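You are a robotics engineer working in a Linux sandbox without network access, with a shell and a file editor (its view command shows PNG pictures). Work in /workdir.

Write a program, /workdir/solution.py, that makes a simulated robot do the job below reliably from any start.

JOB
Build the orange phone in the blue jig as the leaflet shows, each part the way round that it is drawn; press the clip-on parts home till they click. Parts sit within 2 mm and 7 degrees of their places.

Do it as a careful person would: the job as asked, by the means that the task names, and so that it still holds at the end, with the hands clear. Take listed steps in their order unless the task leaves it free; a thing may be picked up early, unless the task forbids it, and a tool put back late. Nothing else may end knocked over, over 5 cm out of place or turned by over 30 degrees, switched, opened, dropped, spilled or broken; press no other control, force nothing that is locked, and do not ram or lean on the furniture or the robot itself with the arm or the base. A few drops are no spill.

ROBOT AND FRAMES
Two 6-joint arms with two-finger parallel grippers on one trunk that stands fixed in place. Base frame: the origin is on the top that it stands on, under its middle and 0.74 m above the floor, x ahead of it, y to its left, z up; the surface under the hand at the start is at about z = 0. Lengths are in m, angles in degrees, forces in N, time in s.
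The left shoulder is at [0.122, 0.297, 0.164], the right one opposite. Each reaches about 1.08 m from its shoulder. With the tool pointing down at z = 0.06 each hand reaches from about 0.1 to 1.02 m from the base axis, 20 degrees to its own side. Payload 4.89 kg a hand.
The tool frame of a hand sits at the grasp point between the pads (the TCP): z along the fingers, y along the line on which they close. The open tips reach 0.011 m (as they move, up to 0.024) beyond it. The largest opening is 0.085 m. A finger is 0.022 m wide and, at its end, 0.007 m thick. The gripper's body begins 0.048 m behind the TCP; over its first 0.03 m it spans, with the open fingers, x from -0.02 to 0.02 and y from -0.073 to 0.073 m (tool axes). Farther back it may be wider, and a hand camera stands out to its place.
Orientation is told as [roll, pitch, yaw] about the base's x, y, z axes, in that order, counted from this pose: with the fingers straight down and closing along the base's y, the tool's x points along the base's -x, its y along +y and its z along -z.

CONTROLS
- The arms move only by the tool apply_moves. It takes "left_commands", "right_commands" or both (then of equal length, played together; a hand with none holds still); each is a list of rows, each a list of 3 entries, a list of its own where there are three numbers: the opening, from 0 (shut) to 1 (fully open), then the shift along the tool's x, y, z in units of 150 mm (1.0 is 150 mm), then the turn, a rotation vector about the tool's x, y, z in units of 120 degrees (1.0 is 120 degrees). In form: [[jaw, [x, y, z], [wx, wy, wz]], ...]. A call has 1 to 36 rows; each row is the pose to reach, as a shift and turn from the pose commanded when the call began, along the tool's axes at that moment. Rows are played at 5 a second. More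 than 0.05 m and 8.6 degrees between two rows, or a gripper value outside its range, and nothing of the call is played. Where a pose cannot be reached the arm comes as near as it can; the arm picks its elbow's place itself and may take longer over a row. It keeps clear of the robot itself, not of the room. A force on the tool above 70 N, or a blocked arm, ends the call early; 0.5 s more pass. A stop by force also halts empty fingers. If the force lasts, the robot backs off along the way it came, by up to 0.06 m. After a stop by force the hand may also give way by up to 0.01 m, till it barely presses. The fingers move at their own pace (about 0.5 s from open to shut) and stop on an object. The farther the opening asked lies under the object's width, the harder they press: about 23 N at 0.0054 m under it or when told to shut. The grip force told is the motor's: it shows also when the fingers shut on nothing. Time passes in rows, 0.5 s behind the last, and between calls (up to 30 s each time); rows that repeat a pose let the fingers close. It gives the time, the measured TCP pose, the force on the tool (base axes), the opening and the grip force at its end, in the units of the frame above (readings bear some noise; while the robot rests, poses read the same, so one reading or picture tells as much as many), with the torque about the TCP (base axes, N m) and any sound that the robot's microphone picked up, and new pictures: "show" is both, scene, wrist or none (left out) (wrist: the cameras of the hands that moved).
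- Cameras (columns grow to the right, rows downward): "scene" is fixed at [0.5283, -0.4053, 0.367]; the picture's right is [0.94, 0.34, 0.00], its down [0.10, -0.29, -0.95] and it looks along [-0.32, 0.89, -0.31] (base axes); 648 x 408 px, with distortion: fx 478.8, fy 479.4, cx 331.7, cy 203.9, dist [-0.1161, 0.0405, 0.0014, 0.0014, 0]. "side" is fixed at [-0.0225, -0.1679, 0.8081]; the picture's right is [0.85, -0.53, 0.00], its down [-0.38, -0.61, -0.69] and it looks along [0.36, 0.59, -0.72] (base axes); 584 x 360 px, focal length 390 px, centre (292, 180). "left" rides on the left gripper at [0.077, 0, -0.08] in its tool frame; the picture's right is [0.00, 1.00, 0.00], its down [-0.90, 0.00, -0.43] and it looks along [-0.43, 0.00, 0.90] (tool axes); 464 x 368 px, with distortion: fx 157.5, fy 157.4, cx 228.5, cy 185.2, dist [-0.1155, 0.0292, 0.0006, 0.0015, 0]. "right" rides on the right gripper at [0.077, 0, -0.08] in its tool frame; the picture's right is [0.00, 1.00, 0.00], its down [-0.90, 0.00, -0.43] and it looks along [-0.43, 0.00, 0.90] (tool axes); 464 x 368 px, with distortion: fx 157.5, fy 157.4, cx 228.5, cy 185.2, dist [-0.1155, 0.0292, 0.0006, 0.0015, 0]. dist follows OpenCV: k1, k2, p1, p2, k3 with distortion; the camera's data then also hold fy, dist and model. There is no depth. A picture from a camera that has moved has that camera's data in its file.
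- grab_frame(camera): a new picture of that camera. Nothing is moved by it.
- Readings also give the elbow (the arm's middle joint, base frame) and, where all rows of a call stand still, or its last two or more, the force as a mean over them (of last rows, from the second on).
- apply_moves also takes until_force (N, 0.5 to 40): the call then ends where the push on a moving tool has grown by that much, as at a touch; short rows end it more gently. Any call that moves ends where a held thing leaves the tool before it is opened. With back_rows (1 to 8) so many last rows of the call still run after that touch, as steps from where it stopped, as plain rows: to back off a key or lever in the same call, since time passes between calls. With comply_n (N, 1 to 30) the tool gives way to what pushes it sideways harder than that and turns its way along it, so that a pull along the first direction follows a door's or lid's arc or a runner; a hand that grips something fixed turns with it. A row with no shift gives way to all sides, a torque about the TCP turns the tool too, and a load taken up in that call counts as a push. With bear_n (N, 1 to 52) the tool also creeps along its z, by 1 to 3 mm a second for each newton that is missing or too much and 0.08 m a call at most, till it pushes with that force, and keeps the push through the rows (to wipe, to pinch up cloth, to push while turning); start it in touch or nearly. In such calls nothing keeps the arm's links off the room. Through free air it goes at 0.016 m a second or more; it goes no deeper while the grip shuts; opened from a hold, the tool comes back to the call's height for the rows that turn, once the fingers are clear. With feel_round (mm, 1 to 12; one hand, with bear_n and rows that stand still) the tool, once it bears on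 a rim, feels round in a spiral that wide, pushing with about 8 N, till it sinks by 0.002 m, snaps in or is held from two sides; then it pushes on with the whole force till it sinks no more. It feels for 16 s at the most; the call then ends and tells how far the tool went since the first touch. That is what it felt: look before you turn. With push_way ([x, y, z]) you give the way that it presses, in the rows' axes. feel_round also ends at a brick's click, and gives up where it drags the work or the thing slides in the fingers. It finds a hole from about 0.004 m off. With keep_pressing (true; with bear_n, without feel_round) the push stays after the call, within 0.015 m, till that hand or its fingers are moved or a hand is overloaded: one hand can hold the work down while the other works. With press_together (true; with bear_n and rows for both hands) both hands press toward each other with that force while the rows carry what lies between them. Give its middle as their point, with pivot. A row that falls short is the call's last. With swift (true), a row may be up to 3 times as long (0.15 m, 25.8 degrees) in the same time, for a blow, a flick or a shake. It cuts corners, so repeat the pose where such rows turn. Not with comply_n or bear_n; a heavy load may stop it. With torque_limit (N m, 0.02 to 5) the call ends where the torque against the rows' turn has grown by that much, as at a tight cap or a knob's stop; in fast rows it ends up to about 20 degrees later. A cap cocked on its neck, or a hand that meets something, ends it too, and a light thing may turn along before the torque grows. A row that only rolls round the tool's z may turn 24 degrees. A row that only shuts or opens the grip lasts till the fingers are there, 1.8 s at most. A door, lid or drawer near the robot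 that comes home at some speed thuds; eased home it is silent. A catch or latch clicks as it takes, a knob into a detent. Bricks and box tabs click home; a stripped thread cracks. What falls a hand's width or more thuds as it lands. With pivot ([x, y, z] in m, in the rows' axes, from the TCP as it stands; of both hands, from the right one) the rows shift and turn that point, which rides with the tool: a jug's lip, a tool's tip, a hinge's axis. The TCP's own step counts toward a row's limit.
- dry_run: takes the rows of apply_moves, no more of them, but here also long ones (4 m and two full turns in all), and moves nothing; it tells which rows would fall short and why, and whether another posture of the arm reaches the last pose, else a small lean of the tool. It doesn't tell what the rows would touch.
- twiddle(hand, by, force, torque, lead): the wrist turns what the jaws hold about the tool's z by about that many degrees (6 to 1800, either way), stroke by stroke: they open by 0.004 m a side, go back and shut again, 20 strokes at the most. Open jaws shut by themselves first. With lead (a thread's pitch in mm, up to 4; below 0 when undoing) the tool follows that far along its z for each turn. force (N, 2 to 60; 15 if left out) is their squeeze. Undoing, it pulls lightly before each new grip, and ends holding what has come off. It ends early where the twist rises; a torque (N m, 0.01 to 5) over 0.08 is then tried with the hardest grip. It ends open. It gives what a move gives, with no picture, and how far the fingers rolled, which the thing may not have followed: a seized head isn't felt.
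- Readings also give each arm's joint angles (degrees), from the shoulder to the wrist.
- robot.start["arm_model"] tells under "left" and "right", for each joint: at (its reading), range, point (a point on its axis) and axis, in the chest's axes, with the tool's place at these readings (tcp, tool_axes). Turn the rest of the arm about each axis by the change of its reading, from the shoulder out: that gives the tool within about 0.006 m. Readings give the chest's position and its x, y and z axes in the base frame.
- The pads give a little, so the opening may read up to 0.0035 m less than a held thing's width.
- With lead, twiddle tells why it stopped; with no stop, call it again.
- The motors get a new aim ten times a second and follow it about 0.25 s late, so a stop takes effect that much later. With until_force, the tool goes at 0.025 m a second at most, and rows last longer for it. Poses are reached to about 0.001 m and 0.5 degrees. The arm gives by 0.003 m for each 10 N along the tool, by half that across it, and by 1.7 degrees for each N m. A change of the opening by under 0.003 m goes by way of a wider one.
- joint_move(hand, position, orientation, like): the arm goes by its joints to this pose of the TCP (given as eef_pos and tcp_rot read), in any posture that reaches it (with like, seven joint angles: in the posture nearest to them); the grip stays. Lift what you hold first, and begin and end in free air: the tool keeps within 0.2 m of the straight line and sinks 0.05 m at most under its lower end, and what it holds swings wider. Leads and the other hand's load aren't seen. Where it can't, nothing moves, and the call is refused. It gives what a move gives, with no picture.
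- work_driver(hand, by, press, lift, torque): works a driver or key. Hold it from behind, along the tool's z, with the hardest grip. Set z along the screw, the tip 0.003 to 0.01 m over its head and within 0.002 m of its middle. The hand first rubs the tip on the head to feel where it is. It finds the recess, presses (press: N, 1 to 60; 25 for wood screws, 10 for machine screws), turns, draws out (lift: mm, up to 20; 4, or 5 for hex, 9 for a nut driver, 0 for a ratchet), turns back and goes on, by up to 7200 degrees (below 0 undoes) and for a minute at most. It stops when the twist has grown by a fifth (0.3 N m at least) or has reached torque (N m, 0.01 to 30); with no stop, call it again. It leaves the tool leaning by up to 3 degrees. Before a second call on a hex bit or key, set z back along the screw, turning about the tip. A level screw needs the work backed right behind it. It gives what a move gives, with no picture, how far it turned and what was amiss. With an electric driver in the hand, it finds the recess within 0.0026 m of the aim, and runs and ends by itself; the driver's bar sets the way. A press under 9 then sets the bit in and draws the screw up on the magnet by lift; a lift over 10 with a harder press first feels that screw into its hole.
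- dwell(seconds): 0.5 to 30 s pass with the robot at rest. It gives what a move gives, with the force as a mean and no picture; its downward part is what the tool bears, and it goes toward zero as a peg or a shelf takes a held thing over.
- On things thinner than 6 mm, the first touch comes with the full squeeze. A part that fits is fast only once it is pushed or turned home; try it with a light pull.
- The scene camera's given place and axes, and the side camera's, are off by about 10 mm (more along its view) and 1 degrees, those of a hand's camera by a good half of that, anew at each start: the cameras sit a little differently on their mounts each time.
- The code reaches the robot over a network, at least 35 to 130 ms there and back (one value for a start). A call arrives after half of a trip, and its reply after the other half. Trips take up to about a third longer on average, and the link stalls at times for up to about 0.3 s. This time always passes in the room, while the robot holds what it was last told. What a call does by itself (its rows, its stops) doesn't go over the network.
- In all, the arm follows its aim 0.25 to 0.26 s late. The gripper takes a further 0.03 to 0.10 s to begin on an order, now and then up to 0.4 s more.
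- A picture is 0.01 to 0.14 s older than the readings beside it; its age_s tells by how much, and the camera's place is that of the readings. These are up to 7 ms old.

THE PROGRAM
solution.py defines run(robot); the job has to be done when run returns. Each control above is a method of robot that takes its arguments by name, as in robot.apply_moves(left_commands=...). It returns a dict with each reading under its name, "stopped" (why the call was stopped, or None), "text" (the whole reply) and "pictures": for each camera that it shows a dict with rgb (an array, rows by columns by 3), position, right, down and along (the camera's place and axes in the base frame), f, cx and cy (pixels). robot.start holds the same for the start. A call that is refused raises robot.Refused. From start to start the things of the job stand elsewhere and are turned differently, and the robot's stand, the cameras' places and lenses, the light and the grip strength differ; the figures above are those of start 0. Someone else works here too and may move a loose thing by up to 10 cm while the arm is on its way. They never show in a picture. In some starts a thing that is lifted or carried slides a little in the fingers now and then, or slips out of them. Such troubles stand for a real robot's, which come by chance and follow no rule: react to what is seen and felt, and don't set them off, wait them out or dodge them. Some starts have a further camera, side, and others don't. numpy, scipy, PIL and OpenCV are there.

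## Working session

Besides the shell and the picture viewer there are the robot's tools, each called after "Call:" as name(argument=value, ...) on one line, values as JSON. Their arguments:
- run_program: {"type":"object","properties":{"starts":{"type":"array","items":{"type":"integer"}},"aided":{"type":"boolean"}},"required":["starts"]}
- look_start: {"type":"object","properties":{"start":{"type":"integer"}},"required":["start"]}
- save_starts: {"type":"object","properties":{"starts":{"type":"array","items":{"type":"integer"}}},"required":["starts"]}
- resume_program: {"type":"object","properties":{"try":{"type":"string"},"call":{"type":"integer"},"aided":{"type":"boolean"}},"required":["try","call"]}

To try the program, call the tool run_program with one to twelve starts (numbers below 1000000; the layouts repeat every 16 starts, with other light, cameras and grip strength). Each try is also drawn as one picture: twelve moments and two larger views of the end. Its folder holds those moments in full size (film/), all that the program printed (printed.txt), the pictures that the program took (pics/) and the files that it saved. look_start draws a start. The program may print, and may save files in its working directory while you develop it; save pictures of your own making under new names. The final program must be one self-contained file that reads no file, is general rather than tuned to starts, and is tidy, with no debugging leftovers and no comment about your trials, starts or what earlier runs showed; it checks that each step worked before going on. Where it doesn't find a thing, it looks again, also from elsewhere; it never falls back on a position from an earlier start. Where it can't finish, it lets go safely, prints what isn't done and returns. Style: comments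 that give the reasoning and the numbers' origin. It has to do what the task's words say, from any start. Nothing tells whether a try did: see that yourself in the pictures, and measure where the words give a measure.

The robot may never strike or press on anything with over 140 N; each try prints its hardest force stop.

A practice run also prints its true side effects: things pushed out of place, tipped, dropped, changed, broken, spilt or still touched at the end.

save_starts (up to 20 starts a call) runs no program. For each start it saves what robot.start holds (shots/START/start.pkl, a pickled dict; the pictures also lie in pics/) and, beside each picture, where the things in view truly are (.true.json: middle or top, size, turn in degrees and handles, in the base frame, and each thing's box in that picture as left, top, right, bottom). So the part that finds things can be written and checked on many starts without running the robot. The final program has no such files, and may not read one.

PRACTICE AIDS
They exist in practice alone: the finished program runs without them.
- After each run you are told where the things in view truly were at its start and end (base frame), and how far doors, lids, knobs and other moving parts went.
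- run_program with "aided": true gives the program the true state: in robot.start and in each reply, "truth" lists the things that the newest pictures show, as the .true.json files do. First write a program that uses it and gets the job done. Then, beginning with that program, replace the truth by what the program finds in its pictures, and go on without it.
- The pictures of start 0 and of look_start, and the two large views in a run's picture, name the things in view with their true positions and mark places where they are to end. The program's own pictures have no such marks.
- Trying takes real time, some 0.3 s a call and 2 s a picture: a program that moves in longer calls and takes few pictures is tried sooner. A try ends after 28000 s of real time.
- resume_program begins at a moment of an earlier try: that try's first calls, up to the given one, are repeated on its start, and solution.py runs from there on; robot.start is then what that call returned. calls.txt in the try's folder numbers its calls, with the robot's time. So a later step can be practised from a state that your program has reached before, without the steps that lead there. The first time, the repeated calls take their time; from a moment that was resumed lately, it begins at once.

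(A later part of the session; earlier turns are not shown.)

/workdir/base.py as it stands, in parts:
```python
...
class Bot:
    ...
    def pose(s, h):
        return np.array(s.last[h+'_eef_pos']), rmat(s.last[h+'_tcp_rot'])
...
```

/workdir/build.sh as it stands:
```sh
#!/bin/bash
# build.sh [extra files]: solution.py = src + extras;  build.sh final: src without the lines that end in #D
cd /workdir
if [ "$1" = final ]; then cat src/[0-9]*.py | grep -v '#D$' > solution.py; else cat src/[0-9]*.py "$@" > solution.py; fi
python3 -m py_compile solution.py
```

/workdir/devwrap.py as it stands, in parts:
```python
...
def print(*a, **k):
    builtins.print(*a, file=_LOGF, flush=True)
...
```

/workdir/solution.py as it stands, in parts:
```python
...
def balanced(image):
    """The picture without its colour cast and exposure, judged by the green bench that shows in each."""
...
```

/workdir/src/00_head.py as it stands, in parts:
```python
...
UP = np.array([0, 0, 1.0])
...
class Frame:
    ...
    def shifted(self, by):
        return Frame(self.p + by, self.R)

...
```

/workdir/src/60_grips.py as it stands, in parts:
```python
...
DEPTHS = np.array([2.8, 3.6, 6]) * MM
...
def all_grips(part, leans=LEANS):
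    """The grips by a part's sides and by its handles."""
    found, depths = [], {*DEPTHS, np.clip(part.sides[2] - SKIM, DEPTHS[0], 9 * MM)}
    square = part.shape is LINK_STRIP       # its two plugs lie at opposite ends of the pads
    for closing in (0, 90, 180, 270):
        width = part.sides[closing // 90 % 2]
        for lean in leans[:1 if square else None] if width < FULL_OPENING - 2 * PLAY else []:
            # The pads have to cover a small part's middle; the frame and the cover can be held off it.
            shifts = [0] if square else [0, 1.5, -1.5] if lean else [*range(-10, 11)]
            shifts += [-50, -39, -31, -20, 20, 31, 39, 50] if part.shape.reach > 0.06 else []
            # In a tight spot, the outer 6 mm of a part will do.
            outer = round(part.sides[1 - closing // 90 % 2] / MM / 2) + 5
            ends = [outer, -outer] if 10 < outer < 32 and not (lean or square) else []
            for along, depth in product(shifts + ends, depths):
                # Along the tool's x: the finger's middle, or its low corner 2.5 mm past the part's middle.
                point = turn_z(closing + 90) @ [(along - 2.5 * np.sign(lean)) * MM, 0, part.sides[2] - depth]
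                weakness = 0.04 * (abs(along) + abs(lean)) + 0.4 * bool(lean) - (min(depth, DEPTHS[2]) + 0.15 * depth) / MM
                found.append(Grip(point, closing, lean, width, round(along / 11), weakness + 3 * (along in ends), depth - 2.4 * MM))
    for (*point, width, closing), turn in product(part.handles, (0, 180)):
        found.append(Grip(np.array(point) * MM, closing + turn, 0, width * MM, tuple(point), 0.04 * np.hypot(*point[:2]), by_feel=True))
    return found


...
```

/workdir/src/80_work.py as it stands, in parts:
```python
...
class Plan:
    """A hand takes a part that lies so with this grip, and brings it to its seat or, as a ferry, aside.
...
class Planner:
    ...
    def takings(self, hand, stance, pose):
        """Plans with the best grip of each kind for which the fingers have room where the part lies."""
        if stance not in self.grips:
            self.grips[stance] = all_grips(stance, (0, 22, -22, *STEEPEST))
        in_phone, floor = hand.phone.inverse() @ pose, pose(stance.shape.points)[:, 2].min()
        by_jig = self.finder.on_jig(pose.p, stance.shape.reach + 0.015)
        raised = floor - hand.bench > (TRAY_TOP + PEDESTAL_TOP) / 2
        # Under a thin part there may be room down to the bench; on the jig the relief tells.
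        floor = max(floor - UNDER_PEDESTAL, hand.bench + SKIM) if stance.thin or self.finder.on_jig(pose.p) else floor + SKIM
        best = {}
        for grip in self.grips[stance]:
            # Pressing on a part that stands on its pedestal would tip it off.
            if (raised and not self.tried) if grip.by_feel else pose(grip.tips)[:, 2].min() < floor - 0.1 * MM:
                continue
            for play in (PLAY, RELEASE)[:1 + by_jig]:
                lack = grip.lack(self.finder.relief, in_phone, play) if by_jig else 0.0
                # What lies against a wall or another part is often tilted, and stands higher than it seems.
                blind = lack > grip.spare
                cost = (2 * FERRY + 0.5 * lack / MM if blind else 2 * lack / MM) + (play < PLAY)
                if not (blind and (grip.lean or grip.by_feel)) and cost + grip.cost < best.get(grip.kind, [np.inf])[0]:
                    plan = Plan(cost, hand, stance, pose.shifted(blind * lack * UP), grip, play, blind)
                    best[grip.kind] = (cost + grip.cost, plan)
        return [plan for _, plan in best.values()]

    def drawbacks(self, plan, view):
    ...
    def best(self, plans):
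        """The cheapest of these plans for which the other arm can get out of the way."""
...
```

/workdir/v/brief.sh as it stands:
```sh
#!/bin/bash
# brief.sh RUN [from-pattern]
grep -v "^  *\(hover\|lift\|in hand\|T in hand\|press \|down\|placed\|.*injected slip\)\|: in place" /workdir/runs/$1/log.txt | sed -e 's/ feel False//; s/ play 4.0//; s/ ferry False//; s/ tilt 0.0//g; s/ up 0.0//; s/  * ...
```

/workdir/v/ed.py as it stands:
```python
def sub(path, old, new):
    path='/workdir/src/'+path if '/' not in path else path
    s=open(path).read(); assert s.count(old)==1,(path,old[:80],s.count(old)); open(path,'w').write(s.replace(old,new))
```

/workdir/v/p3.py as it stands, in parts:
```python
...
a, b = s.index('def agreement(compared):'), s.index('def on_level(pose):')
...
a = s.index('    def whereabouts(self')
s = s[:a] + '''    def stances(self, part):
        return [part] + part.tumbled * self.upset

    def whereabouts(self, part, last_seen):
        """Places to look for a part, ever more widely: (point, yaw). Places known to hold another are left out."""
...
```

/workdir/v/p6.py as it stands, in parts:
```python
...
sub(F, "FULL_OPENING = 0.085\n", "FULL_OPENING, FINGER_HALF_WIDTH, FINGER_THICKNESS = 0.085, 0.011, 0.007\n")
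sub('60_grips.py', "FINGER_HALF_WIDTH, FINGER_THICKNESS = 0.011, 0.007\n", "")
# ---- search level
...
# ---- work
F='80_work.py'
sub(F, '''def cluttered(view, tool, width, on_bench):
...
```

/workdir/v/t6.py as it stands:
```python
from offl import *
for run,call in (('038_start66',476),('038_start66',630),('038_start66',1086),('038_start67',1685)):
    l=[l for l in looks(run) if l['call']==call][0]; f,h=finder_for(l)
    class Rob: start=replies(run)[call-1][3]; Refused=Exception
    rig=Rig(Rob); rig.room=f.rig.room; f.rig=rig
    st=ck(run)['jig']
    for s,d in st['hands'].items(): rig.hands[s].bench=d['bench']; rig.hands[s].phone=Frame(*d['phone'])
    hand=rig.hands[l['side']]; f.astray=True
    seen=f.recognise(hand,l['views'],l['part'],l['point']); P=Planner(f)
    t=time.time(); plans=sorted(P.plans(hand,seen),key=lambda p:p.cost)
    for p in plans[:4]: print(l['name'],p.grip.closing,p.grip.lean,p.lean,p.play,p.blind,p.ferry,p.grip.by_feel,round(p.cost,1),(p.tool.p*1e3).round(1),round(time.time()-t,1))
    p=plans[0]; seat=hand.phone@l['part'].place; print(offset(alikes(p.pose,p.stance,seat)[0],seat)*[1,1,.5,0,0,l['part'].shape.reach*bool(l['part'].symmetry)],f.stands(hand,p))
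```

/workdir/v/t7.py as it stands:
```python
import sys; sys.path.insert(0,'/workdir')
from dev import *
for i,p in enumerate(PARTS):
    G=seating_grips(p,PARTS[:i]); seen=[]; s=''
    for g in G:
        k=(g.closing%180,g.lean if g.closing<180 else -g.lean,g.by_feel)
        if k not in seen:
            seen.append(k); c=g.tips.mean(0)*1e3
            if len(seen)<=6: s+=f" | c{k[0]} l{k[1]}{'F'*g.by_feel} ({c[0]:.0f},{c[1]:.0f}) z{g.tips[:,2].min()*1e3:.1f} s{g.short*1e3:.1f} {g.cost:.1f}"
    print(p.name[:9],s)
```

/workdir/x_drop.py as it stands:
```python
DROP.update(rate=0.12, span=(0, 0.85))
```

```bash
cd /workdir/v; python3 - <<'E'
from ed import sub
sub('60_grips.py', "min(depth, DEPTHS[2])", "min(depth, DEPTHS[1])")
sub('80_work.py', """                if not (blind and (grip.lean or grip.by_feel)) and cost + grip.cost < best.get(grip.kind, [np.inf])[0]:
                    plan = Plan(cost, hand, stance, pose.shifted(blind * lack * UP), grip, play, blind)
                    best[grip.kind] = (cost + grip.cost, plan)
        return [plan for _, plan in best.values()]
""", """                if not (blind and (grip.lean or grip.by_feel)):
                    plan = Plan(cost, hand, stance, pose.shifted(blind * lack * UP), grip, play, blind)
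                    kinds.setdefault(grip.kind, []).append(plan)
        for_seat = [min(plans, key=lambda plan: plan.cost + plan.grip.cost) for plans in kinds.values()]
        for_ferry = [min(plans, key=lambda plan: plan.cost + plan.grip.weakness) for plans in kinds.values()]
        return list(dict.fromkeys(for_seat + for_ferry))
""")
sub('80_work.py', "        best = {}\n", "        kinds = {}\n")
sub('80_work.py', "Plans with the best grip of each kind", "Plans with the best grips of each kind")
E
python3 t6.py 2>&1 | cut -c1-200 | sed -n '1,3p;13,16p'; python3 t7.py | cut -c1-200
```

```text
  right seen [0: [ 331.6 -139.6    8. ] 0 tilt 0.0 0.56 0.49]
loudspeaker 90 0 0 0.004 False True False 3.8 [ 331.6 -152.6   32.7] 0.4
loudspeaker 270 0 0 0.004 False True False 3.8 [ 331.6 -152.6   32.7] 0.4
  right seen [0: [ 334.4 -177.5    6. ] 78 tilt 0.0 0.45 0.67] [1: [ 334.4 -177.5    6. ] 78 tilt 0.0 0.45 0.67]
copper shield 270 0 0 0.004 False True False 2.1 [ 333.1 -183.4   30.8] 0.2
copper shield 90 0 0 0.004 False True False 2.1 [ 333.1 -183.4   30.8] 0.2
copper shield 270 0 0 0.004 False True False 2.5 [ 334.  -179.5   30.8] 0.2
phone fra  | c90 l0 (0,0) z-4.4 s0.0 -4.5 | c90 l12 (-8,0) z-4.4 s0.0 -3.6 | c90 l-12 (8,0) z-4.4 s0.0 -3.6 | c90 l22 (-8,0) z-4.4 s0.0 -3.2 | c90 l-22 (8,0) z-4.4 s0.0 -3.2 | c90 l32 (-7,0) z-4.4 s0.
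headphone  | c90 l0 (0,0) z1.4 s0.6 -3.8 | c0 l0 (0,9) z1.4 s0.6 -3.4 | c90 l12 (-8,0) z1.4 s0.8 -2.8 | c90 l-12 (8,0) z1.4 s0.8 -2.8 | c0 l12 (0,10) z1.4 s0.8 -2.7 | c0 l-12 (0,-7) z1.4 s1.1 -2.5
earpiece  | c0 l0 (0,0) z1.4 s0.6 -3.8 | c0 l12 (0,8) z1.4 s0.8 -2.8 | c0 l-12 (0,-7) z1.4 s0.8 -2.7 | c0 l22 (0,8) z1.4 s0.9 -2.3 | c0 l-22 (0,-8) z1.4 s0.9 -2.3 | c0 l32 (0,7) z1.4 s1.0 -1.8
selfie ca  | c0 l0 (0,0) z1.1 s0.9 -3.6 | c0 l12 (0,8) z1.1 s1.1 -2.6 | c0 l-12 (0,-8) z1.1 s1.1 -2.6 | c0 l22 (0,8) z1.1 s1.2 -2.1 | c0 l-22 (0,-8) z1.1 s1.2 -2.1 | c0 l32 (0,5) z1.1 s1.3 -1.6
vibration  | c0 l0 (0,-1) z0.4 s1.1 -3.4 | c0 l-12 (0,-7) z0.4 s1.1 -2.5 | c90 l-12 (7,0) z0.4 s1.2 -2.5 | c0 l12 (0,8) z0.4 s1.3 -2.5 | c90 l12 (-7,0) z0.6 s1.0 -2.4 | c0 l-22 (0,-6) z0.4 s1.1 -2.1
loudspeak  | c0 l0 (0,0) z1.4 s0.6 -3.8 | c90 l0 (0,0) z1.4 s0.6 -3.8 | c0 l12 (0,8) z1.4 s0.8 -2.8 | c0 l-12 (0,-8) z1.4 s0.8 -2.8 | c90 l12 (-8,0) z1.4 s0.8 -2.8 | c90 l-12 (8,0) z1.4 s0.8 -2.8
main boar  | c90 l0 (0,0) z-2.5 s0.8 -3.7 | c90 l12 (-8,0) z-2.5 s1.0 -2.7 | c90 l-12 (8,0) z-2.5 s1.0 -2.7 | c90 l22 (-8,0) z-2.5 s1.1 -2.2 | c90 l-22 (8,0) z-2.5 s1.1 -2.2 | c90 l32 (-7,0) z-2.5 s1.
port boar  | c0 l12 (0,8) z-2.4 s0.9 -2.7 | c0 l-12 (0,-8) z-2.4 s0.9 -2.7 | c0 l22 (0,8) z-2.4 s1.0 -2.3 | c0 l-22 (0,-8) z-2.4 s1.0 -2.3 | c0 l0 (0,0) z-1.6 s1.9 -2.1 | c0 l32 (0,7) z-2.4 s1.1 -1.8
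wide came  | c90 l0 (1,0) z0.6 s1.2 -3.4 | c90 l12 (-8,0) z0.6 s1.4 -2.4 | c90 l-12 (8,0) z0.6 s1.4 -2.4 | c0 l0 (0,0) z1.4 s1.5 -2.3 | c90 l22 (-8,0) z0.6 s1.5 -2.0 | c90 l-22 (8,0) z0.6 s1.5 -2.0
main came  | c0 l0 (0,2) z0.6 s2.2 -2.7 | c0 l12 (0,7) z0.6 s2.0 1.0 | c0 l-12 (0,-8) z0.6 s2.2 1.1 | c0 l22 (0,6) z0.6 s2.0 1.4 | c0 l-22 (0,-8) z0.6 s2.3 1.5 | c0 l32 (0,5) z0.6 s2.0 1.8
square sh  | c90 l0 (1,0) z0.3 s1.5 -3.2 | c90 l-12 (8,0) z0.3 s1.7 -2.3 | c90 l22 (-8,0) z0.3 s1.8 -1.8 | c90 l-22 (8,0) z0.3 s1.8 -1.8 | c90 l12 (-7,0) z0.6 s2.1 -1.6 | c90 l32 (-7,0) z0.3 s1.9 -1.3
card read  | c0 l0 (0,-8) z0.2 s1.6 -2.9 | c0 l-12 (0,-8) z0.2 s1.8 -2.2 | c0 l-22 (0,-9) z0.2 s1.9 -1.7 | c0 l32 (0,7) z0.2 s2.0 -1.2 | c0 l-32 (0,-8) z0.6 s1.6 -1.0 | c0 l42 (0,6) z0.2 s2.1 -0.8
copper sh  | c0 l0 (0,-10) z0.3 s2.6 -2.2 | c0 l-12 (0,-10) z0.3 s2.8 -1.5 | c0 l12 (0,7) z0.3 s2.9 -1.4 | c0 l22 (0,8) z0.3 s2.9 -1.1 | c0 l-22 (0,-9) z0.3 s2.9 -1.1 | c0 l32 (0,7) z0.3 s3.0 -0.6
battery  | c90 l0 (0,0) z0.6 s0.0 -4.3 | c90 l12 (-8,0) z0.6 s0.0 -3.4 | c90 l-12 (8,0) z0.6 s0.0 -3.4 | c90 l22 (-8,0) z0.6 s0.0 -3.0 | c90 l-22 (8,0) z0.6 s0.0 -3.0 | c90 l32 (-7,0) z0.6 s0.0 -2.6
link stri  | c0 l0 (0,0) z-1.6 s4.9 -1.2 | c0 l0F (0,0) z0.0 s3.3 2.0 | c90 l0F (32,11) z0.0 s1.8 2.4
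large bra  | c90 l0 (0,0) z0.6 s0.0 -4.8 | c90 l12 (-8,0) z0.6 s0.0 -4.0 | c90 l-12 (8,0) z0.6 s0.0 -4.0 | c0 l0 (0,0) z5.2 s0.9 -3.6 | c90 l22 (-8,0) z0.6 s0.0 -3.5 | c90 l-22 (8,0) z0.6 s0.0 -3.5
small bra  | c90 l0 (0,0) z2.8 s0.0 -4.5 | c90 l12 (-8,0) z2.8 s0.0 -3.6 | c90 l-12 (8,0) z2.8 s0.0 -3.6 | c0 l0 (0,0) z5.2 s0.9 -3.6 | c90 l-22 (6,0) z0.6 s0.2 -3.4 | c90 l22 (-8,0) z2.8 s0.0 -3.2
fingerpri  | c0 l0 (0,0) z0.3 s2.0 -2.9 | c90 l0 (0,0) z0.3 s2.0 -2.9 | c0 l12 (0,7) z0.3 s2.0 -2.0 | c0 l-12 (0,-7) z0.3 s2.0 -2.0 | c90 l12 (-7,0) z0.3 s2.0 -2.0 | c90 l-12 (7,0) z0.3 s2.0 -2.0
back cove  | c90 l0 (0,0) z4.5 s0.0 -5.0 | c90 l12 (-8,0) z4.5 s0.0 -4.1 | c90 l-12 (8,0) z4.5 s0.0 -4.1 | c90 l22 (-8,0) z4.5 s0.0 -3.7 | c90 l-22 (8,0) z4.5 s0.0 -3.7 | c90 l32 (-7,0) z4.5 s0.0 -3.3
camera co  | c0 l0 (0,0) z0.3 s1.9 -3.0 | c90 l0 (0,0) z0.3 s1.9 -3.0 | c90 l12 (-8,0) z0.3 s2.1 -2.0 | c90 l-12 (8,0) z0.3 s2.1 -2.0 | c0 l12 (0,8) z0.3 s2.1 -2.0 | c0 l-12 (0,-8) z0.3 s2.1 -2.0
```

```bash
cd /workdir; ./build.sh devwrap.py x_drop.py
python3 - <<'E'
import ast,sys
src=open('/workdir/solution.py').read()
import builtins
tree=ast.parse(src); names={n.id for n in ast.walk(tree) if isinstance(n,ast.Name) and isinstance(n.ctx,ast.Load)}
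defs={n.id for n in ast.walk(tree) if isinstance(n,ast.Name) and not isinstance(n.ctx,ast.Load)}|{n.name for n in ast.walk(tree) if isinstance(n,(ast.FunctionDef,ast.ClassDef))}|{a.arg for n in ast.walk(tree) if isinstance(n,ast.arguments) for a in n.args+n.kwonlyargs+[x for x in (n.vararg,n.kwarg) if x]}|{(a.asname or a.name) for n in ast.walk(tree) if isinstance(n,(ast.Import,ast.ImportFrom)) for a in n.names}|{n.name for n in ast.walk(tree) if isinstance(n,ast.ExceptHandler)}
print(names-defs-set(dir(builtins)))
E
```

```text
set()
```

Call:
run_program(starts=[70,71,72,73,74,75,76,77,78,79,80,81], aided=true)

```text
start 70: the program ran to its end; ended at 1760 s after 1214 calls; force stops 0; side effects: none; picture: runs/039_start70/film.png
truly, at the start (base frame, m): phone frame middle [0.216, 0.386, 0.017], turned -89.0 degrees; earpiece middle [0.249, -0.24, 0.016], turned -103.0 degrees; selfie camera middle [0.37, -0.265, 0.016], turned -103.0 degrees; headphone jack middle [0.188, -0.227, 0.016], turned -103.0 degrees; loudspeaker middle [0.201, -0.167, 0.016], turned -98.0 degrees; vibration motor middle [0.322, -0.192, 0.015], turned -101.0 degrees; green main board middle [0.218, 0.259, 0.015], turned -87.0 degrees; blue port board middle [0.314, 0.216, 0.015], turned -93.0 degrees; teal battery middle [0.31, 0.425, 0.016], turned -85.0 degrees; fingerprint reader middle [0.309, -0.253, 0.015], turned -104.0 degrees; main camera middle [0.213, -0.106, 0.016], turned -103.0 degrees; wide camera middle [0.395, -0.144, 0.016], turned -100.0 degrees; square shield middle [0.274, -0.119, 0.015], turned -105.0 degrees; copper shield middle [0.383, -0.205, 0.015], turned -105.0 degrees; card reader middle [0.366, -0.236, 0.008], turned 15.0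 degrees; orange link strip middle [0.409, 0.242, 0.013], turned -86.0 degrees
truly, at the end (base frame, m): phone frame middle [0.28, 0.035, 0.02], turned -90.0 degrees; loudspeaker middle [0.297, -0.019, 0.022], turned -90.0 degrees; green main board middle [0.281, 0.065, 0.023], turned -90.0 degrees; blue port board middle [0.277, -0.019, 0.023], turned -90.0 degrees; teal battery middle [0.28, 0.018, 0.022], turned -90.0 degrees; fingerprint reader middle [0.28, 0.055, 0.031], turned -104.0 degrees; main camera middle [0.297, 0.075, 0.025], turned -91.0 degrees; square shield middle [0.287, 0.057, 0.024], turned -90.0 degrees; orange link strip middle [0.27, 0.018, 0.025], turned -89.0 degrees; large bracket middle [0.28, 0.065, 0.025], turned -91.0 degrees; small bracket middle [0.28, -0.018, 0.024], turned -90.0 degrees; orange back cover middle [0.28, 0.035, 0.026], turned -90.0 degrees; camera bezel middle [0.289, 0.075, 0.034], turned 90.0 degrees; leaflet middle [0.573, 0.131, 0.133], turned -90.0 degrees; wide parts board middle [0.312, 0.326, 0.007], turned -89.0 degrees; narrow parts board middle [0.292, -0.185, 0.007], turned -102.0 degrees
copper shield 2; small bracket 2; camera cover 10 FAILED
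Not done: camera cover

start 71: the program ran to its end; ended at 1400 s after 895 calls; force stops 0; side effects: none; picture: runs/039_start71/film.png
truly, at the start (base frame, m): phone frame middle [0.179, 0.671, 0.017], turned -73.0 degrees; earpiece middle [0.221, 0.038, 0.016], turned -76.0 degrees; selfie camera middle [0.341, 0.07, 0.016], turned -76.0 degrees; headphone jack middle [0.161, 0.022, 0.016], turned -76.0 degrees; loudspeaker middle [0.145, 0.082, 0.016], turned -71.0 degrees; vibration motor middle [0.265, 0.114, 0.015], turned -74.0 degrees; green main board middle [0.215, 0.549, 0.015], turned -72.0 degrees; blue port board middle [0.319, 0.533, 0.015], turned -78.0 degrees; teal battery middle [0.26, 0.734, 0.016], turned -70.0 degrees; fingerprint reader middle [0.281, 0.054, 0.015], turned -77.0 degrees; main camera middle [0.129, 0.142, 0.016], turned -76.0 degrees; wide camera middle [0.309, 0.19, 0.016], turned -74.0 degrees; square shield middle [0.189, 0.158, 0.015], turned -78.0 degrees; copper shield middle [0.325, 0.13, 0.015], turned -79.0 degrees; card reader middle [0.144, 0.292, 0.002], turned -38.0 degrees; orange link strip middle [0.403, 0.583, 0.013], turned -71.0 degrees
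truly, at the end (base frame, m): phone frame middle [0.33, 0.335, 0.02], turned -90.0 degrees; earpiece middle [0.33, 0.394, 0.022], turned -90.0 degrees; headphone jack middle [0.313, 0.393, 0.022], turned -90.0 degrees; loudspeaker middle [0.347, 0.281, 0.022], turned -90.0 degrees; teal battery middle [0.33, 0.318, 0.022], turned -90.0 degrees; fingerprint reader middle [0.33, 0.356, 0.031], turned -77.0 degrees; main camera middle [0.347, 0.375, 0.025], turned -91.0 degrees; square shield middle [0.337, 0.357, 0.024], turned -90.0 degrees; copper shield middle [0.314, 0.373, 0.024], turned -90.0 degrees; large bracket middle [0.33, 0.365, 0.025], turned -90.0 degrees; small bracket middle [0.33, 0.282, 0.024], turned -90.0 degrees; orange back cover middle [0.33, 0.335, 0.026], turned -90.0 degrees; camera bezel middle [0.339, 0.375, 0.034], turned -90.0 degrees; narrow parts board middle [0.235, 0.106, 0.007], turned -75.0 degrees; leaflet middle [0.59, 0.414, 0.133], turned -93.0 degrees; green silicone pad middle [0.36, -0.37, 0.016], turned -91.0 degrees
main camera 2; card reader 2; back cover 2
The phone is built.

start 72: the program ran to its end; ended at 1439 s after 984 calls; force stops 0; side effects: none; picture: runs/039_start72/film.png
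truly, at the start (base frame, m): phone frame middle [0.259, 0.294, 0.017], turned -93.0 degrees; earpiece middle [0.282, -0.388, 0.016], turned -106.0 degrees; selfie camera middle [0.402, -0.419, 0.016], turned -106.0 degrees; headphone jack middle [0.222, -0.372, 0.016], turned -105.0 degrees; loudspeaker middle [0.237, -0.312, 0.016], turned -101.0 degrees; vibration motor middle [0.357, -0.343, 0.015], turned -103.0 degrees; green main board middle [0.253, 0.167, 0.015], turned -92.0 degrees; blue port board middle [0.345, 0.118, 0.015], turned -97.0 degrees; teal battery middle [0.356, 0.327, 0.016], turned -89.0 degrees; fingerprint reader middle [0.342, -0.403, 0.015], turned -107.0 degrees; main camera middle [0.253, -0.252, 0.016], turned -106.0 degrees; wide camera middle [0.433, -0.299, 0.016], turned -103.0 degrees; square shield middle [0.313, -0.268, 0.015], turned -107.0 degrees; copper shield middle [0.417, -0.359, 0.015], turned -108.0 degrees; card reader middle [0.463, -0.189, 0.002], turned -56.0 degrees; orange link strip middle [0.441, 0.138, 0.013], turned -90.0 degrees
truly, at the end (base frame, m): phone frame middle [0.33, -0.065, 0.02], turned -90.0 degrees; loudspeaker middle [0.347, -0.119, 0.022], turned -90.0 degrees; green main board middle [0.33, -0.035, 0.023], turned -90.0 degrees; blue port board middle [0.327, -0.119, 0.023], turned -90.0 degrees; teal battery middle [0.33, -0.082, 0.022], turned -90.0 degrees; fingerprint reader middle [0.33, -0.045, 0.031], turned -106.0 degrees; main camera middle [0.347, -0.025, 0.025], turned -90.0 degrees; wide camera middle [0.33, -0.025, 0.025], turned 0.0 degrees; square shield middle [0.337, -0.043, 0.024], turned -90.0 degrees; orange link strip middle [0.32, -0.082, 0.025], turned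 -89.0 degrees; large bracket middle [0.33, -0.035, 0.025], turned -90.0 degrees; small bracket middle [0.33, -0.118, 0.024], turned 90.0 degrees; orange back cover middle [0.33, -0.065, 0.026], turned -90.0 degrees; camera bezel middle [0.339, -0.025, 0.034], turned -89.0 degrees; wide parts board middle [0.351, 0.227, 0.007], turned -93.0 degrees; narrow parts board middle [0.327, -0.335, 0.007], turned -104.0 degrees
loudspeaker 2; wide camera 2
The phone is built.

start 73: the program ran to its end; ended at 1498 s after 907 calls; force stops 0; side effects: none; picture: runs/039_start73/film.png
truly, at the start (base frame, m): phone frame middle [0.18, 0.311, 0.017], turned -87.0 degrees; earpiece middle [0.335, -0.345, 0.016], turned -91.0 degrees; selfie camera middle [0.459, -0.344, 0.016], turned -91.0 degrees; headphone jack middle [0.273, -0.345, 0.016], turned -90.0 degrees; loudspeaker middle [0.273, -0.283, 0.016], turned -86.0 degrees; vibration motor middle [0.397, -0.282, 0.015], turned -88.0 degrees; green main board middle [0.185, 0.184, 0.015], turned -86.0 degrees; blue port board middle [0.282, 0.143, 0.015], turned -92.0 degrees; teal battery middle [0.273, 0.353, 0.016], turned -84.0 degrees; fingerprint reader middle [0.397, -0.344, 0.015], turned -92.0 degrees; main camera middle [0.272, -0.221, 0.016], turned -91.0 degrees; wide camera middle [0.458, -0.22, 0.016], turned -88.0 degrees; square shield middle [0.334, -0.221, 0.015], turned -92.0 degrees; copper shield middle [0.459, -0.282, 0.015], turned -93.0 degrees; card reader middle [0.147, -0.117, 0.002], turned 81.0 degrees; orange link strip middle [0.376, 0.172, 0.013], turned -85.0 degrees
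truly, at the end (base frame, m): phone frame middle [0.33, -0.065, 0.02], turned -90.0 degrees; earpiece middle [0.33, -0.006, 0.022], turned -90.0 degrees; selfie camera middle [0.347, -0.006, 0.022], turned -90.0 degrees; headphone jack middle [0.313, -0.007, 0.022], turned -90.0 degrees; loudspeaker middle [0.347, -0.119, 0.022], turned -90.0 degrees; green main board middle [0.33, -0.035, 0.023], turned -90.0 degrees; blue port board middle [0.327, -0.119, 0.023], turned -90.0 degrees; teal battery middle [0.33, -0.082, 0.022], turned -90.0 degrees; fingerprint reader middle [0.33, -0.044, 0.031], turned -92.0 degrees; main camera middle [0.347, -0.025, 0.025], turned -90.0 degrees; wide camera middle [0.33, -0.025, 0.025], turned -90.0 degrees; square shield middle [0.337, -0.043, 0.024], turned -91.0 degrees; copper shield middle [0.314, -0.028, 0.024], turned -90.0 degrees; orange link strip middle [0.32, -0.082, 0.025], turned -90.0 degrees; large bracket middle [0.33, -0.035, 0.025], turned -90.0 degrees; small bracket middle [0.33, -0.118, 0.024], turned 90.0 degrees
link strip 3
The phone is built.

start 74: the program ran to its end; ended at 571 s after 294 calls; force stops 0; side effects: none; picture: runs/039_start74/film.png
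truly, at the start (base frame, m): phone frame middle [0.269, 0.382, 0.017], turned -90.0 degrees; earpiece middle [0.184, -0.259, 0.016], turned -104.0 degrees; selfie camera middle [0.305, -0.286, 0.016], turned -104.0 degrees; headphone jack middle [0.123, -0.245, 0.016], turned -103.0 degrees; loudspeaker middle [0.137, -0.185, 0.016], turned -99.0 degrees; vibration motor middle [0.258, -0.212, 0.015], turned -101.0 degrees; green main board middle [0.268, 0.255, 0.015], turned -89.0 degrees; blue port board middle [0.363, 0.209, 0.015], turned -94.0 degrees; teal battery middle [0.364, 0.419, 0.016], turned -86.0 degrees; fingerprint reader middle [0.244, -0.272, 0.015], turned -105.0 degrees; main camera middle [0.15, -0.124, 0.016], turned -104.0 degrees; wide camera middle [0.332, -0.165, 0.016], turned -101.0 degrees; square shield middle [0.211, -0.138, 0.015], turned -105.0 degrees; copper shield middle [0.318, -0.225, 0.015], turned -106.0 degrees; card reader middle [0.327, 0.184, 0.008], turned -91.0 degrees; orange link strip middle [0.458, 0.234, 0.013], turned -88.0 degrees
truly, at the end (base frame, m): phone frame middle [0.33, 0.035, 0.02], turned -90.0 degrees; earpiece middle [0.184, -0.259, 0.016], turned -104.0 degrees; selfie camera middle [0.305, -0.286, 0.016], turned -104.0 degrees; headphone jack middle [0.313, 0.093, 0.022], turned -90.0 degrees; loudspeaker middle [0.137, -0.185, 0.016], turned -99.0 degrees; vibration motor middle [0.258, -0.212, 0.015], turned -101.0 degrees; green main board middle [0.268, 0.255, 0.015], turned -89.0 degrees; blue port board middle [0.363, 0.209, 0.015], turned -94.0 degrees; teal battery middle [0.364, 0.419, 0.016], turned -86.0 degrees; fingerprint reader middle [0.244, -0.272, 0.015], turned -105.0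 degrees; main camera middle [0.15, -0.124, 0.016], turned -104.0 degrees; wide camera middle [0.332, -0.165, 0.016], turned -101.0 degrees; square shield middle [0.211, -0.138, 0.015], turned -105.0 degrees; copper shield middle [0.318, -0.225, 0.015], turned -106.0 degrees; card reader middle [0.327, 0.184, 0.008], turned -91.0 degrees; orange link strip middle [0.458, 0.234, 0.013], turned -88.0 degrees
  the earpiece is not to be found
earpiece 0 FAILED
Not done: earpiece, selfie camera, vibration motor, loudspeaker, main board, port board, wide camera, main camera, square shield, card reader, copper shield, battery, link strip, large bracket, small bracket, fingerprint reader, back cover, camera cover

start 75: the program ran to its end; ended at 1481 s after 935 calls; force stops 0; side effects: none; picture: runs/039_start75/film.png
truly, at the start (base frame, m): phone frame middle [0.193, 0.276, 0.017], turned -73.0 degrees; earpiece middle [0.25, -0.371, 0.016], turned -88.0 degrees; selfie camera middle [0.374, -0.364, 0.016], turned -88.0 degrees; headphone jack middle [0.188, -0.374, 0.016], turned -88.0 degrees; loudspeaker middle [0.185, -0.312, 0.016], turned -83.0 degrees; vibration motor middle [0.309, -0.306, 0.015], turned -86.0 degrees; green main board middle [0.23, 0.154, 0.015], turned -72.0 degrees; blue port board middle [0.334, 0.139, 0.015], turned -77.0 degrees; teal battery middle [0.273, 0.34, 0.016], turned -69.0 degrees; fingerprint reader middle [0.312, -0.367, 0.015], turned -89.0 degrees; main camera middle [0.181, -0.25, 0.016], turned -88.0 degrees; wide camera middle [0.367, -0.24, 0.016], turned -86.0 degrees; square shield middle [0.243, -0.247, 0.015], turned -90.0 degrees; copper shield middle [0.37, -0.302, 0.015], turned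 -91.0 degrees; card reader middle [0.423, -0.142, 0.002], turned -96.0 degrees; orange link strip middle [0.418, 0.19, 0.013], turned -70.0 degrees
truly, at the end (base frame, m): phone frame middle [0.33, -0.065, 0.02], turned -90.0 degrees; loudspeaker middle [0.347, -0.119, 0.022], turned -90.0 degrees; green main board middle [0.331, -0.035, 0.023], turned -90.0 degrees; blue port board middle [0.328, -0.119, 0.023], turned -90.0 degrees; teal battery middle [0.33, -0.082, 0.022], turned -90.0 degrees; fingerprint reader middle [0.33, -0.044, 0.031], turned -89.0 degrees; square shield middle [0.337, -0.043, 0.024], turned -90.0 degrees; orange link strip middle [0.32, -0.081, 0.025], turned -88.0 degrees; large bracket middle [0.33, -0.035, 0.025], turned -90.0 degrees; small bracket middle [0.33, -0.118, 0.024], turned 90.0 degrees; orange back cover middle [0.33, -0.065, 0.026], turned -90.0 degrees; camera bezel middle [0.339, -0.025, 0.034], turned -90.0 degrees; wide parts board middle [0.302, 0.244, 0.007], turned -73.0 degrees; leaflet middle [0.616, -0.079, 0.133], turned -91.0 degrees; narrow parts board middle [0.279, -0.307, 0.007], turned -87.0 degrees
camera cover 2
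The phone is built.

start 76: the program ran to its end; ended at 1266 s after 843 calls; force stops 0; side effects: none; picture: runs/039_start76/film.png
truly, at the start (base frame, m): phone frame middle [0.216, 0.32, 0.017], turned -91.0 degrees; earpiece middle [0.326, -0.388, 0.016], turned -89.0 degrees; selfie camera middle [0.449, -0.382, 0.016], turned -88.0 degrees; headphone jack middle [0.264, -0.391, 0.016], turned -88.0 degrees; loudspeaker middle [0.261, -0.329, 0.016], turned -84.0 degrees; vibration motor middle [0.385, -0.323, 0.015], turned -86.0 degrees; green main board middle [0.214, 0.193, 0.015], turned -90.0 degrees; blue port board middle [0.308, 0.147, 0.015], turned -95.0 degrees; teal battery middle [0.312, 0.357, 0.016], turned -87.0 degrees; fingerprint reader middle [0.388, -0.385, 0.015], turned -90.0 degrees; main camera middle [0.258, -0.267, 0.016], turned -89.0 degrees; wide camera middle [0.444, -0.258, 0.016], turned -86.0 degrees; square shield middle [0.32, -0.264, 0.015], turned -90.0 degrees; copper shield middle [0.447, -0.32, 0.015], turned -91.0 degrees; card reader middle [0.133, -0.2, 0.002], turned 67.0 degrees; orange link strip middle [0.404, 0.17, 0.013], turned -88.0 degrees
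truly, at the end (base frame, m): phone frame middle [0.33, -0.065, 0.02], turned -90.0 degrees; earpiece middle [0.33, -0.007, 0.022], turned -90.0 degrees; selfie camera middle [0.347, -0.006, 0.022], turned -90.0 degrees; headphone jack middle [0.313, -0.007, 0.022], turned -90.0 degrees; loudspeaker middle [0.347, -0.119, 0.022], turned -90.0 degrees; vibration motor middle [0.311, -0.119, 0.022], turned -83.0 degrees; green main board middle [0.331, -0.035, 0.023], turned -90.0 degrees; blue port board middle [0.327, -0.119, 0.023], turned -90.0 degrees; teal battery middle [0.33, -0.082, 0.022], turned -90.0 degrees; fingerprint reader middle [0.388, -0.385, 0.015], turned -90.0 degrees; main camera middle [0.347, -0.025, 0.025], turned -90.0 degrees; wide camera middle [0.331, -0.025, 0.025], turned -90.0 degrees; square shield middle [0.337, -0.043, 0.024], turned -91.0 degrees; copper shield middle [0.315, -0.028, 0.024], turned -91.0 degrees; card reader middle [0.321, -0.044, 0.024], turned 90.0 degrees; orange link strip middle [0.381, 0.128, 0.007], turned -96.0 degrees
link strip 12 FAILED
Not done: link strip, large bracket, small bracket, fingerprint reader, back cover, camera cover

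start 77: the program ran to its end; ended at 1472 s after 968 calls; force stops 0; side effects: none; picture: runs/039_start77/film.png
truly, at the start (base frame, m): phone frame middle [0.225, 0.588, 0.017], turned -99.0 degrees; earpiece middle [0.193, -0.113, 0.016], turned -80.0 degrees; selfie camera middle [0.314, -0.09, 0.016], turned -80.0 degrees; headphone jack middle [0.132, -0.125, 0.016], turned -80.0 degrees; loudspeaker middle [0.12, -0.064, 0.016], turned -75.0 degrees; vibration motor middle [0.242, -0.041, 0.015], turned -78.0 degrees; green main board middle [0.204, 0.462, 0.015], turned -98.0 degrees; blue port board middle [0.291, 0.402, 0.015], turned -103.0 degrees; teal battery middle [0.325, 0.61, 0.016], turned -96.0 degrees; fingerprint reader middle [0.254, -0.102, 0.015], turned -82.0 degrees; main camera middle [0.108, -0.003, 0.016], turned -81.0 degrees; wide camera middle [0.291, 0.032, 0.016], turned -78.0 degrees; square shield middle [0.169, 0.008, 0.015], turned -82.0 degrees; copper shield middle [0.303, -0.029, 0.015], turned -83.0 degrees; card reader middle [0.483, 0.129, 0.002], turned 164.0 degrees; orange link strip middle [0.388, 0.411, 0.013], turned -97.0 degrees
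truly, at the end (base frame, m): phone frame middle [0.33, 0.185, 0.02], turned -90.0 degrees; loudspeaker middle [0.347, 0.131, 0.022], turned -90.0 degrees; green main board middle [0.33, 0.214, 0.023], turned -90.0 degrees; blue port board middle [0.328, 0.131, 0.023], turned -90.0 degrees; teal battery middle [0.331, 0.168, 0.022], turned -90.0 degrees; fingerprint reader middle [0.33, 0.205, 0.031], turned -81.0 degrees; square shield middle [0.337, 0.206, 0.024], turned 0.0 degrees; orange link strip middle [0.32, 0.168, 0.025], turned -89.0 degrees; large bracket middle [0.33, 0.214, 0.025], turned -90.0 degrees; small bracket middle [0.33, 0.131, 0.024], turned -90.0 degrees; orange back cover middle [0.33, 0.185, 0.026], turned -90.0 degrees; camera bezel middle [0.339, 0.225, 0.034], turned -90.0 degrees; leaflet middle [0.612, 0.194, 0.133], turned -90.0 degrees; wide parts board middle [0.309, 0.511, 0.007], turned -99.0 degrees; narrow parts board middle [0.211, -0.047, 0.007], turned -79.0 degrees
battery 2; link strip 2
The phone is built.

start 78: the program ran to its end; ended at 1854 s after 1191 calls; force stops 0; side effects: none; picture: runs/039_start78/film.png
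truly, at the start (base frame, m): phone frame middle [0.129, 0.715, 0.017], turned -86.0 degrees; earpiece middle [0.251, 0.013, 0.016], turned -68.0 degrees; selfie camera middle [0.364, 0.062, 0.016], turned -68.0 degrees; headphone jack middle [0.194, -0.012, 0.016], turned -68.0 degrees; loudspeaker middle [0.169, 0.045, 0.016], turned -63.0 degrees; vibration motor middle [0.283, 0.094, 0.015], turned -66.0 degrees; green main board middle [0.137, 0.588, 0.015], turned -85.0 degrees; blue port board middle [0.235, 0.55, 0.015], turned -90.0 degrees; teal battery middle [0.221, 0.759, 0.016], turned -82.0 degrees; fingerprint reader middle [0.307, 0.037, 0.015], turned -69.0 degrees; main camera middle [0.145, 0.102, 0.016], turned -68.0 degrees; wide camera middle [0.315, 0.176, 0.016], turned -65.0 degrees; square shield middle [0.202, 0.127, 0.015], turned -70.0 degrees; copper shield middle [0.34, 0.119, 0.015], turned -70.0 degrees; card reader middle [0.251, 0.531, 0.008], turned -42.0 degrees; orange link strip middle [0.328, 0.581, 0.013], turned -83.0 degrees
truly, at the end (base frame, m): phone frame middle [0.33, 0.335, 0.02], turned -90.0 degrees; loudspeaker middle [0.347, 0.281, 0.022], turned -90.0 degrees; teal battery middle [0.33, 0.318, 0.022], turned -90.0 degrees; fingerprint reader middle [0.331, 0.356, 0.031], turned -70.0 degrees; main camera middle [0.347, 0.375, 0.025], turned -90.0 degrees; square shield middle [0.337, 0.357, 0.024], turned -90.0 degrees; large bracket middle [0.33, 0.365, 0.025], turned -90.0 degrees; orange back cover middle [0.33, 0.335, 0.026], turned -90.0 degrees; camera bezel middle [0.339, 0.375, 0.034], turned -90.0 degrees; narrow parts board middle [0.254, 0.081, 0.007], turned -67.0 degrees; leaflet middle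 [0.577, 0.373, 0.133], turned -90.0 degrees; open pink phone middle [0.452, -0.37, 0.017], turned -86.0 degrees; green silicone pad middle [0.36, -0.37, 0.016], turned -91.0 degrees; long parts board middle [0.36, -0.37, 0.007], turned -90.0 degrees; new screen middle [0.268, -0.37, 0.015], turned -91.0 degrees
port board 2; card reader 5; back cover 2; camera cover 2
The phone is built.

start 79: the program ran to its end; ended at 1661 s after 945 calls; force stops 0; side effects: none; picture: runs/039_start79/film.png
truly, at the start (base frame, m): phone frame middle [0.239, 0.246, 0.017], turned -84.0 degrees; earpiece middle [0.291, -0.425, 0.016], turned -67.0 degrees; selfie camera middle [0.403, -0.373, 0.016], turned -66.0 degrees; headphone jack middle [0.234, -0.451, 0.016], turned -66.0 degrees; loudspeaker middle [0.208, -0.394, 0.016], turned -61.0 degrees; vibration motor middle [0.321, -0.343, 0.015], turned -64.0 degrees; green main board middle [0.251, 0.119, 0.015], turned -83.0 degrees; blue port board middle [0.35, 0.084, 0.015], turned -88.0 degrees; teal battery middle [0.33, 0.293, 0.016], turned -81.0 degrees; fingerprint reader middle [0.347, -0.399, 0.015], turned -68.0 degrees; main camera middle [0.183, -0.338, 0.016], turned -67.0 degrees; wide camera middle [0.352, -0.261, 0.016], turned -64.0 degrees; square shield middle [0.239, -0.312, 0.015], turned -68.0 degrees; copper shield middle [0.378, -0.317, 0.015], turned -69.0 degrees; orange link strip middle [0.442, 0.118, 0.013], turned -82.0 degrees; large bracket middle [0.264, -0.1, 0.01], turned 165.0 degrees
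truly, at the end (base frame, m): phone frame middle [0.33, -0.065, 0.02], turned -90.0 degrees; earpiece middle [0.33, -0.007, 0.022], turned -90.0 degrees; selfie camera middle [0.347, -0.007, 0.022], turned 0.0 degrees; headphone jack middle [0.313, -0.008, 0.022], turned -90.0 degrees; loudspeaker middle [0.347, -0.119, 0.022], turned -90.0 degrees; green main board middle [0.331, -0.036, 0.023], turned -90.0 degrees; blue port board middle [0.327, -0.119, 0.023], turned -89.0 degrees; teal battery middle [0.33, 0.293, 0.016], turned -81.0 degrees; fingerprint reader middle [0.347, -0.399, 0.015], turned -68.0 degrees; main camera middle [0.347, -0.025, 0.025], turned -91.0 degrees; wide camera middle [0.331, -0.026, 0.025], turned -1.0 degrees; square shield middle [0.337, -0.044, 0.024], turned -90.0 degrees; copper shield middle [0.378, -0.317, 0.015], turned -69.0 degrees; orange link strip middle [0.442, 0.118, 0.013], turned -82.0 degrees; large bracket middle [0.265, -0.102, 0.011], turned 170.0 degrees; small bracket middle [0.37, 0.422, 0.005], turned -139.0 degrees
  the card reader is not to be found
selfie camera 4; wide camera 4; card reader 7 FAILED
Not done: card reader, copper shield, battery, link strip, large bracket, small bracket, fingerprint reader, back cover, camera cover

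start 80: the program ran to its end; ended at 1998 s after 1284 calls; force stops 0; side effects: none; picture: runs/039_start80/film.png
truly, at the start (base frame, m): phone frame middle [0.223, 0.846, 0.017], turned -97.0 degrees; earpiece middle [0.159, 0.139, 0.016], turned -126.0 degrees; selfie camera middle [0.26, 0.067, 0.016], turned -126.0 degrees; headphone jack middle [0.108, 0.175, 0.016], turned -126.0 degrees; loudspeaker middle [0.144, 0.225, 0.016], turned -121.0 degrees; vibration motor middle [0.245, 0.154, 0.015], turned -124.0 degrees; green main board middle [0.207, 0.72, 0.015], turned -96.0 degrees; blue port board middle [0.295, 0.663, 0.015], turned -102.0 degrees; teal battery middle [0.323, 0.871, 0.016], turned -94.0 degrees; fingerprint reader middle [0.21, 0.103, 0.015], turned -128.0 degrees; main camera middle [0.18, 0.276, 0.016], turned -127.0 degrees; wide camera middle [0.332, 0.169, 0.016], turned -124.0 degrees; square shield middle [0.23, 0.24, 0.015], turned -128.0 degrees; copper shield middle [0.296, 0.118, 0.015], turned -129.0 degrees; card reader middle [0.614, 0.176, 0.002], turned 17.0 degrees; orange link strip middle [0.392, 0.675, 0.013], turned -95.0 degrees
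truly, at the end (base frame, m): phone frame middle [0.33, 0.435, 0.02], turned -90.0 degrees; earpiece middle [0.33, 0.493, 0.022], turned -90.0 degrees; selfie camera middle [0.347, 0.493, 0.022], turned -90.0 degrees; headphone jack middle [0.313, 0.493, 0.022], turned -90.0 degrees; loudspeaker middle [0.347, 0.381, 0.022], turned -90.0 degrees; vibration motor middle [0.311, 0.381, 0.022], turned -126.0 degrees; green main board middle [0.33, 0.464, 0.023], turned -90.0 degrees; blue port board middle [0.328, 0.381, 0.023], turned -90.0 degrees; teal battery middle [0.33, 0.418, 0.022], turned -90.0 degrees; fingerprint reader middle [0.209, 0.103, 0.015], turned -128.0 degrees; main camera middle [0.347, 0.475, 0.025], turned -90.0 degrees; wide camera middle [0.331, 0.475, 0.025], turned -94.0 degrees; square shield middle [0.337, 0.456, 0.024], turned -90.0 degrees; copper shield middle [0.315, 0.472, 0.026], turned -59.0 degrees; orange link strip middle [0.32, 0.418, 0.025], turned -88.0 degrees; large bracket middle [0.33, 0.464, 0.026], turned -90.0 degrees
copper shield 8; large bracket 11 FAILED
Not done: large bracket, small bracket, fingerprint reader, back cover, camera cover

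start 81: the program ran to its end; ended at 1893 s after 1252 calls; force stops 0; side effects: none; picture: runs/039_start81/film.png
truly, at the start (base frame, m): phone frame middle [0.267, 0.404, 0.017], turned -88.0 degrees; earpiece middle [0.315, -0.236, 0.016], turned -73.0 degrees; selfie camera middle [0.433, -0.197, 0.016], turned -73.0 degrees; headphone jack middle [0.256, -0.255, 0.016], turned -73.0 degrees; loudspeaker middle [0.237, -0.196, 0.016], turned -68.0 degrees; vibration motor middle [0.355, -0.158, 0.015], turned -71.0 degrees; green main board middle [0.269, 0.277, 0.015], turned -87.0 degrees; blue port board middle [0.365, 0.234, 0.015], turned -93.0 degrees; teal battery middle [0.361, 0.444, 0.016], turned -85.0 degrees; fingerprint reader middle [0.374, -0.217, 0.015], turned -74.0 degrees; main camera middle [0.218, -0.138, 0.016], turned -73.0 degrees; wide camera middle [0.394, -0.079, 0.016], turned -70.0 degrees; square shield middle [0.276, -0.118, 0.015], turned -75.0 degrees; copper shield middle [0.414, -0.138, 0.015], turned -75.0 degrees; card reader middle [0.248, 0.17, 0.002], turned 82.0 degrees; orange link strip middle [0.46, 0.261, 0.013], turned -86.0 degrees
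truly, at the end (base frame, m): phone frame middle [0.33, 0.085, 0.02], turned -90.0 degrees; headphone jack middle [0.314, 0.142, 0.022], turned -90.0 degrees; loudspeaker middle [0.346, 0.031, 0.022], turned -90.0 degrees; green main board middle [0.33, 0.114, 0.023], turned -90.0 degrees; teal battery middle [0.33, 0.068, 0.022], turned -90.0 degrees; fingerprint reader middle [0.33, 0.105, 0.031], turned -75.0 degrees; main camera middle [0.347, 0.125, 0.025], turned -90.0 degrees; square shield middle [0.337, 0.106, 0.024], turned -90.0 degrees; orange link strip middle [0.32, 0.068, 0.025], turned -90.0 degrees; large bracket middle [0.33, 0.114, 0.025], turned -90.0 degrees; small bracket middle [0.33, 0.031, 0.024], turned 90.0 degrees; orange back cover middle [0.33, 0.085, 0.026], turned -90.0 degrees; camera bezel middle [0.338, 0.125, 0.034], turned -90.0 degrees; narrow parts board middle [0.325, -0.167, 0.007], turned -72.0 degrees; leaflet middle [0.619, 0.085, 0.133], turned -90.0 degrees; wide parts board middle [0.363, 0.344, 0.007], turned -89.0 degrees
earpiece 7; vibration motor 2; copper shield 3
The phone is built.
```

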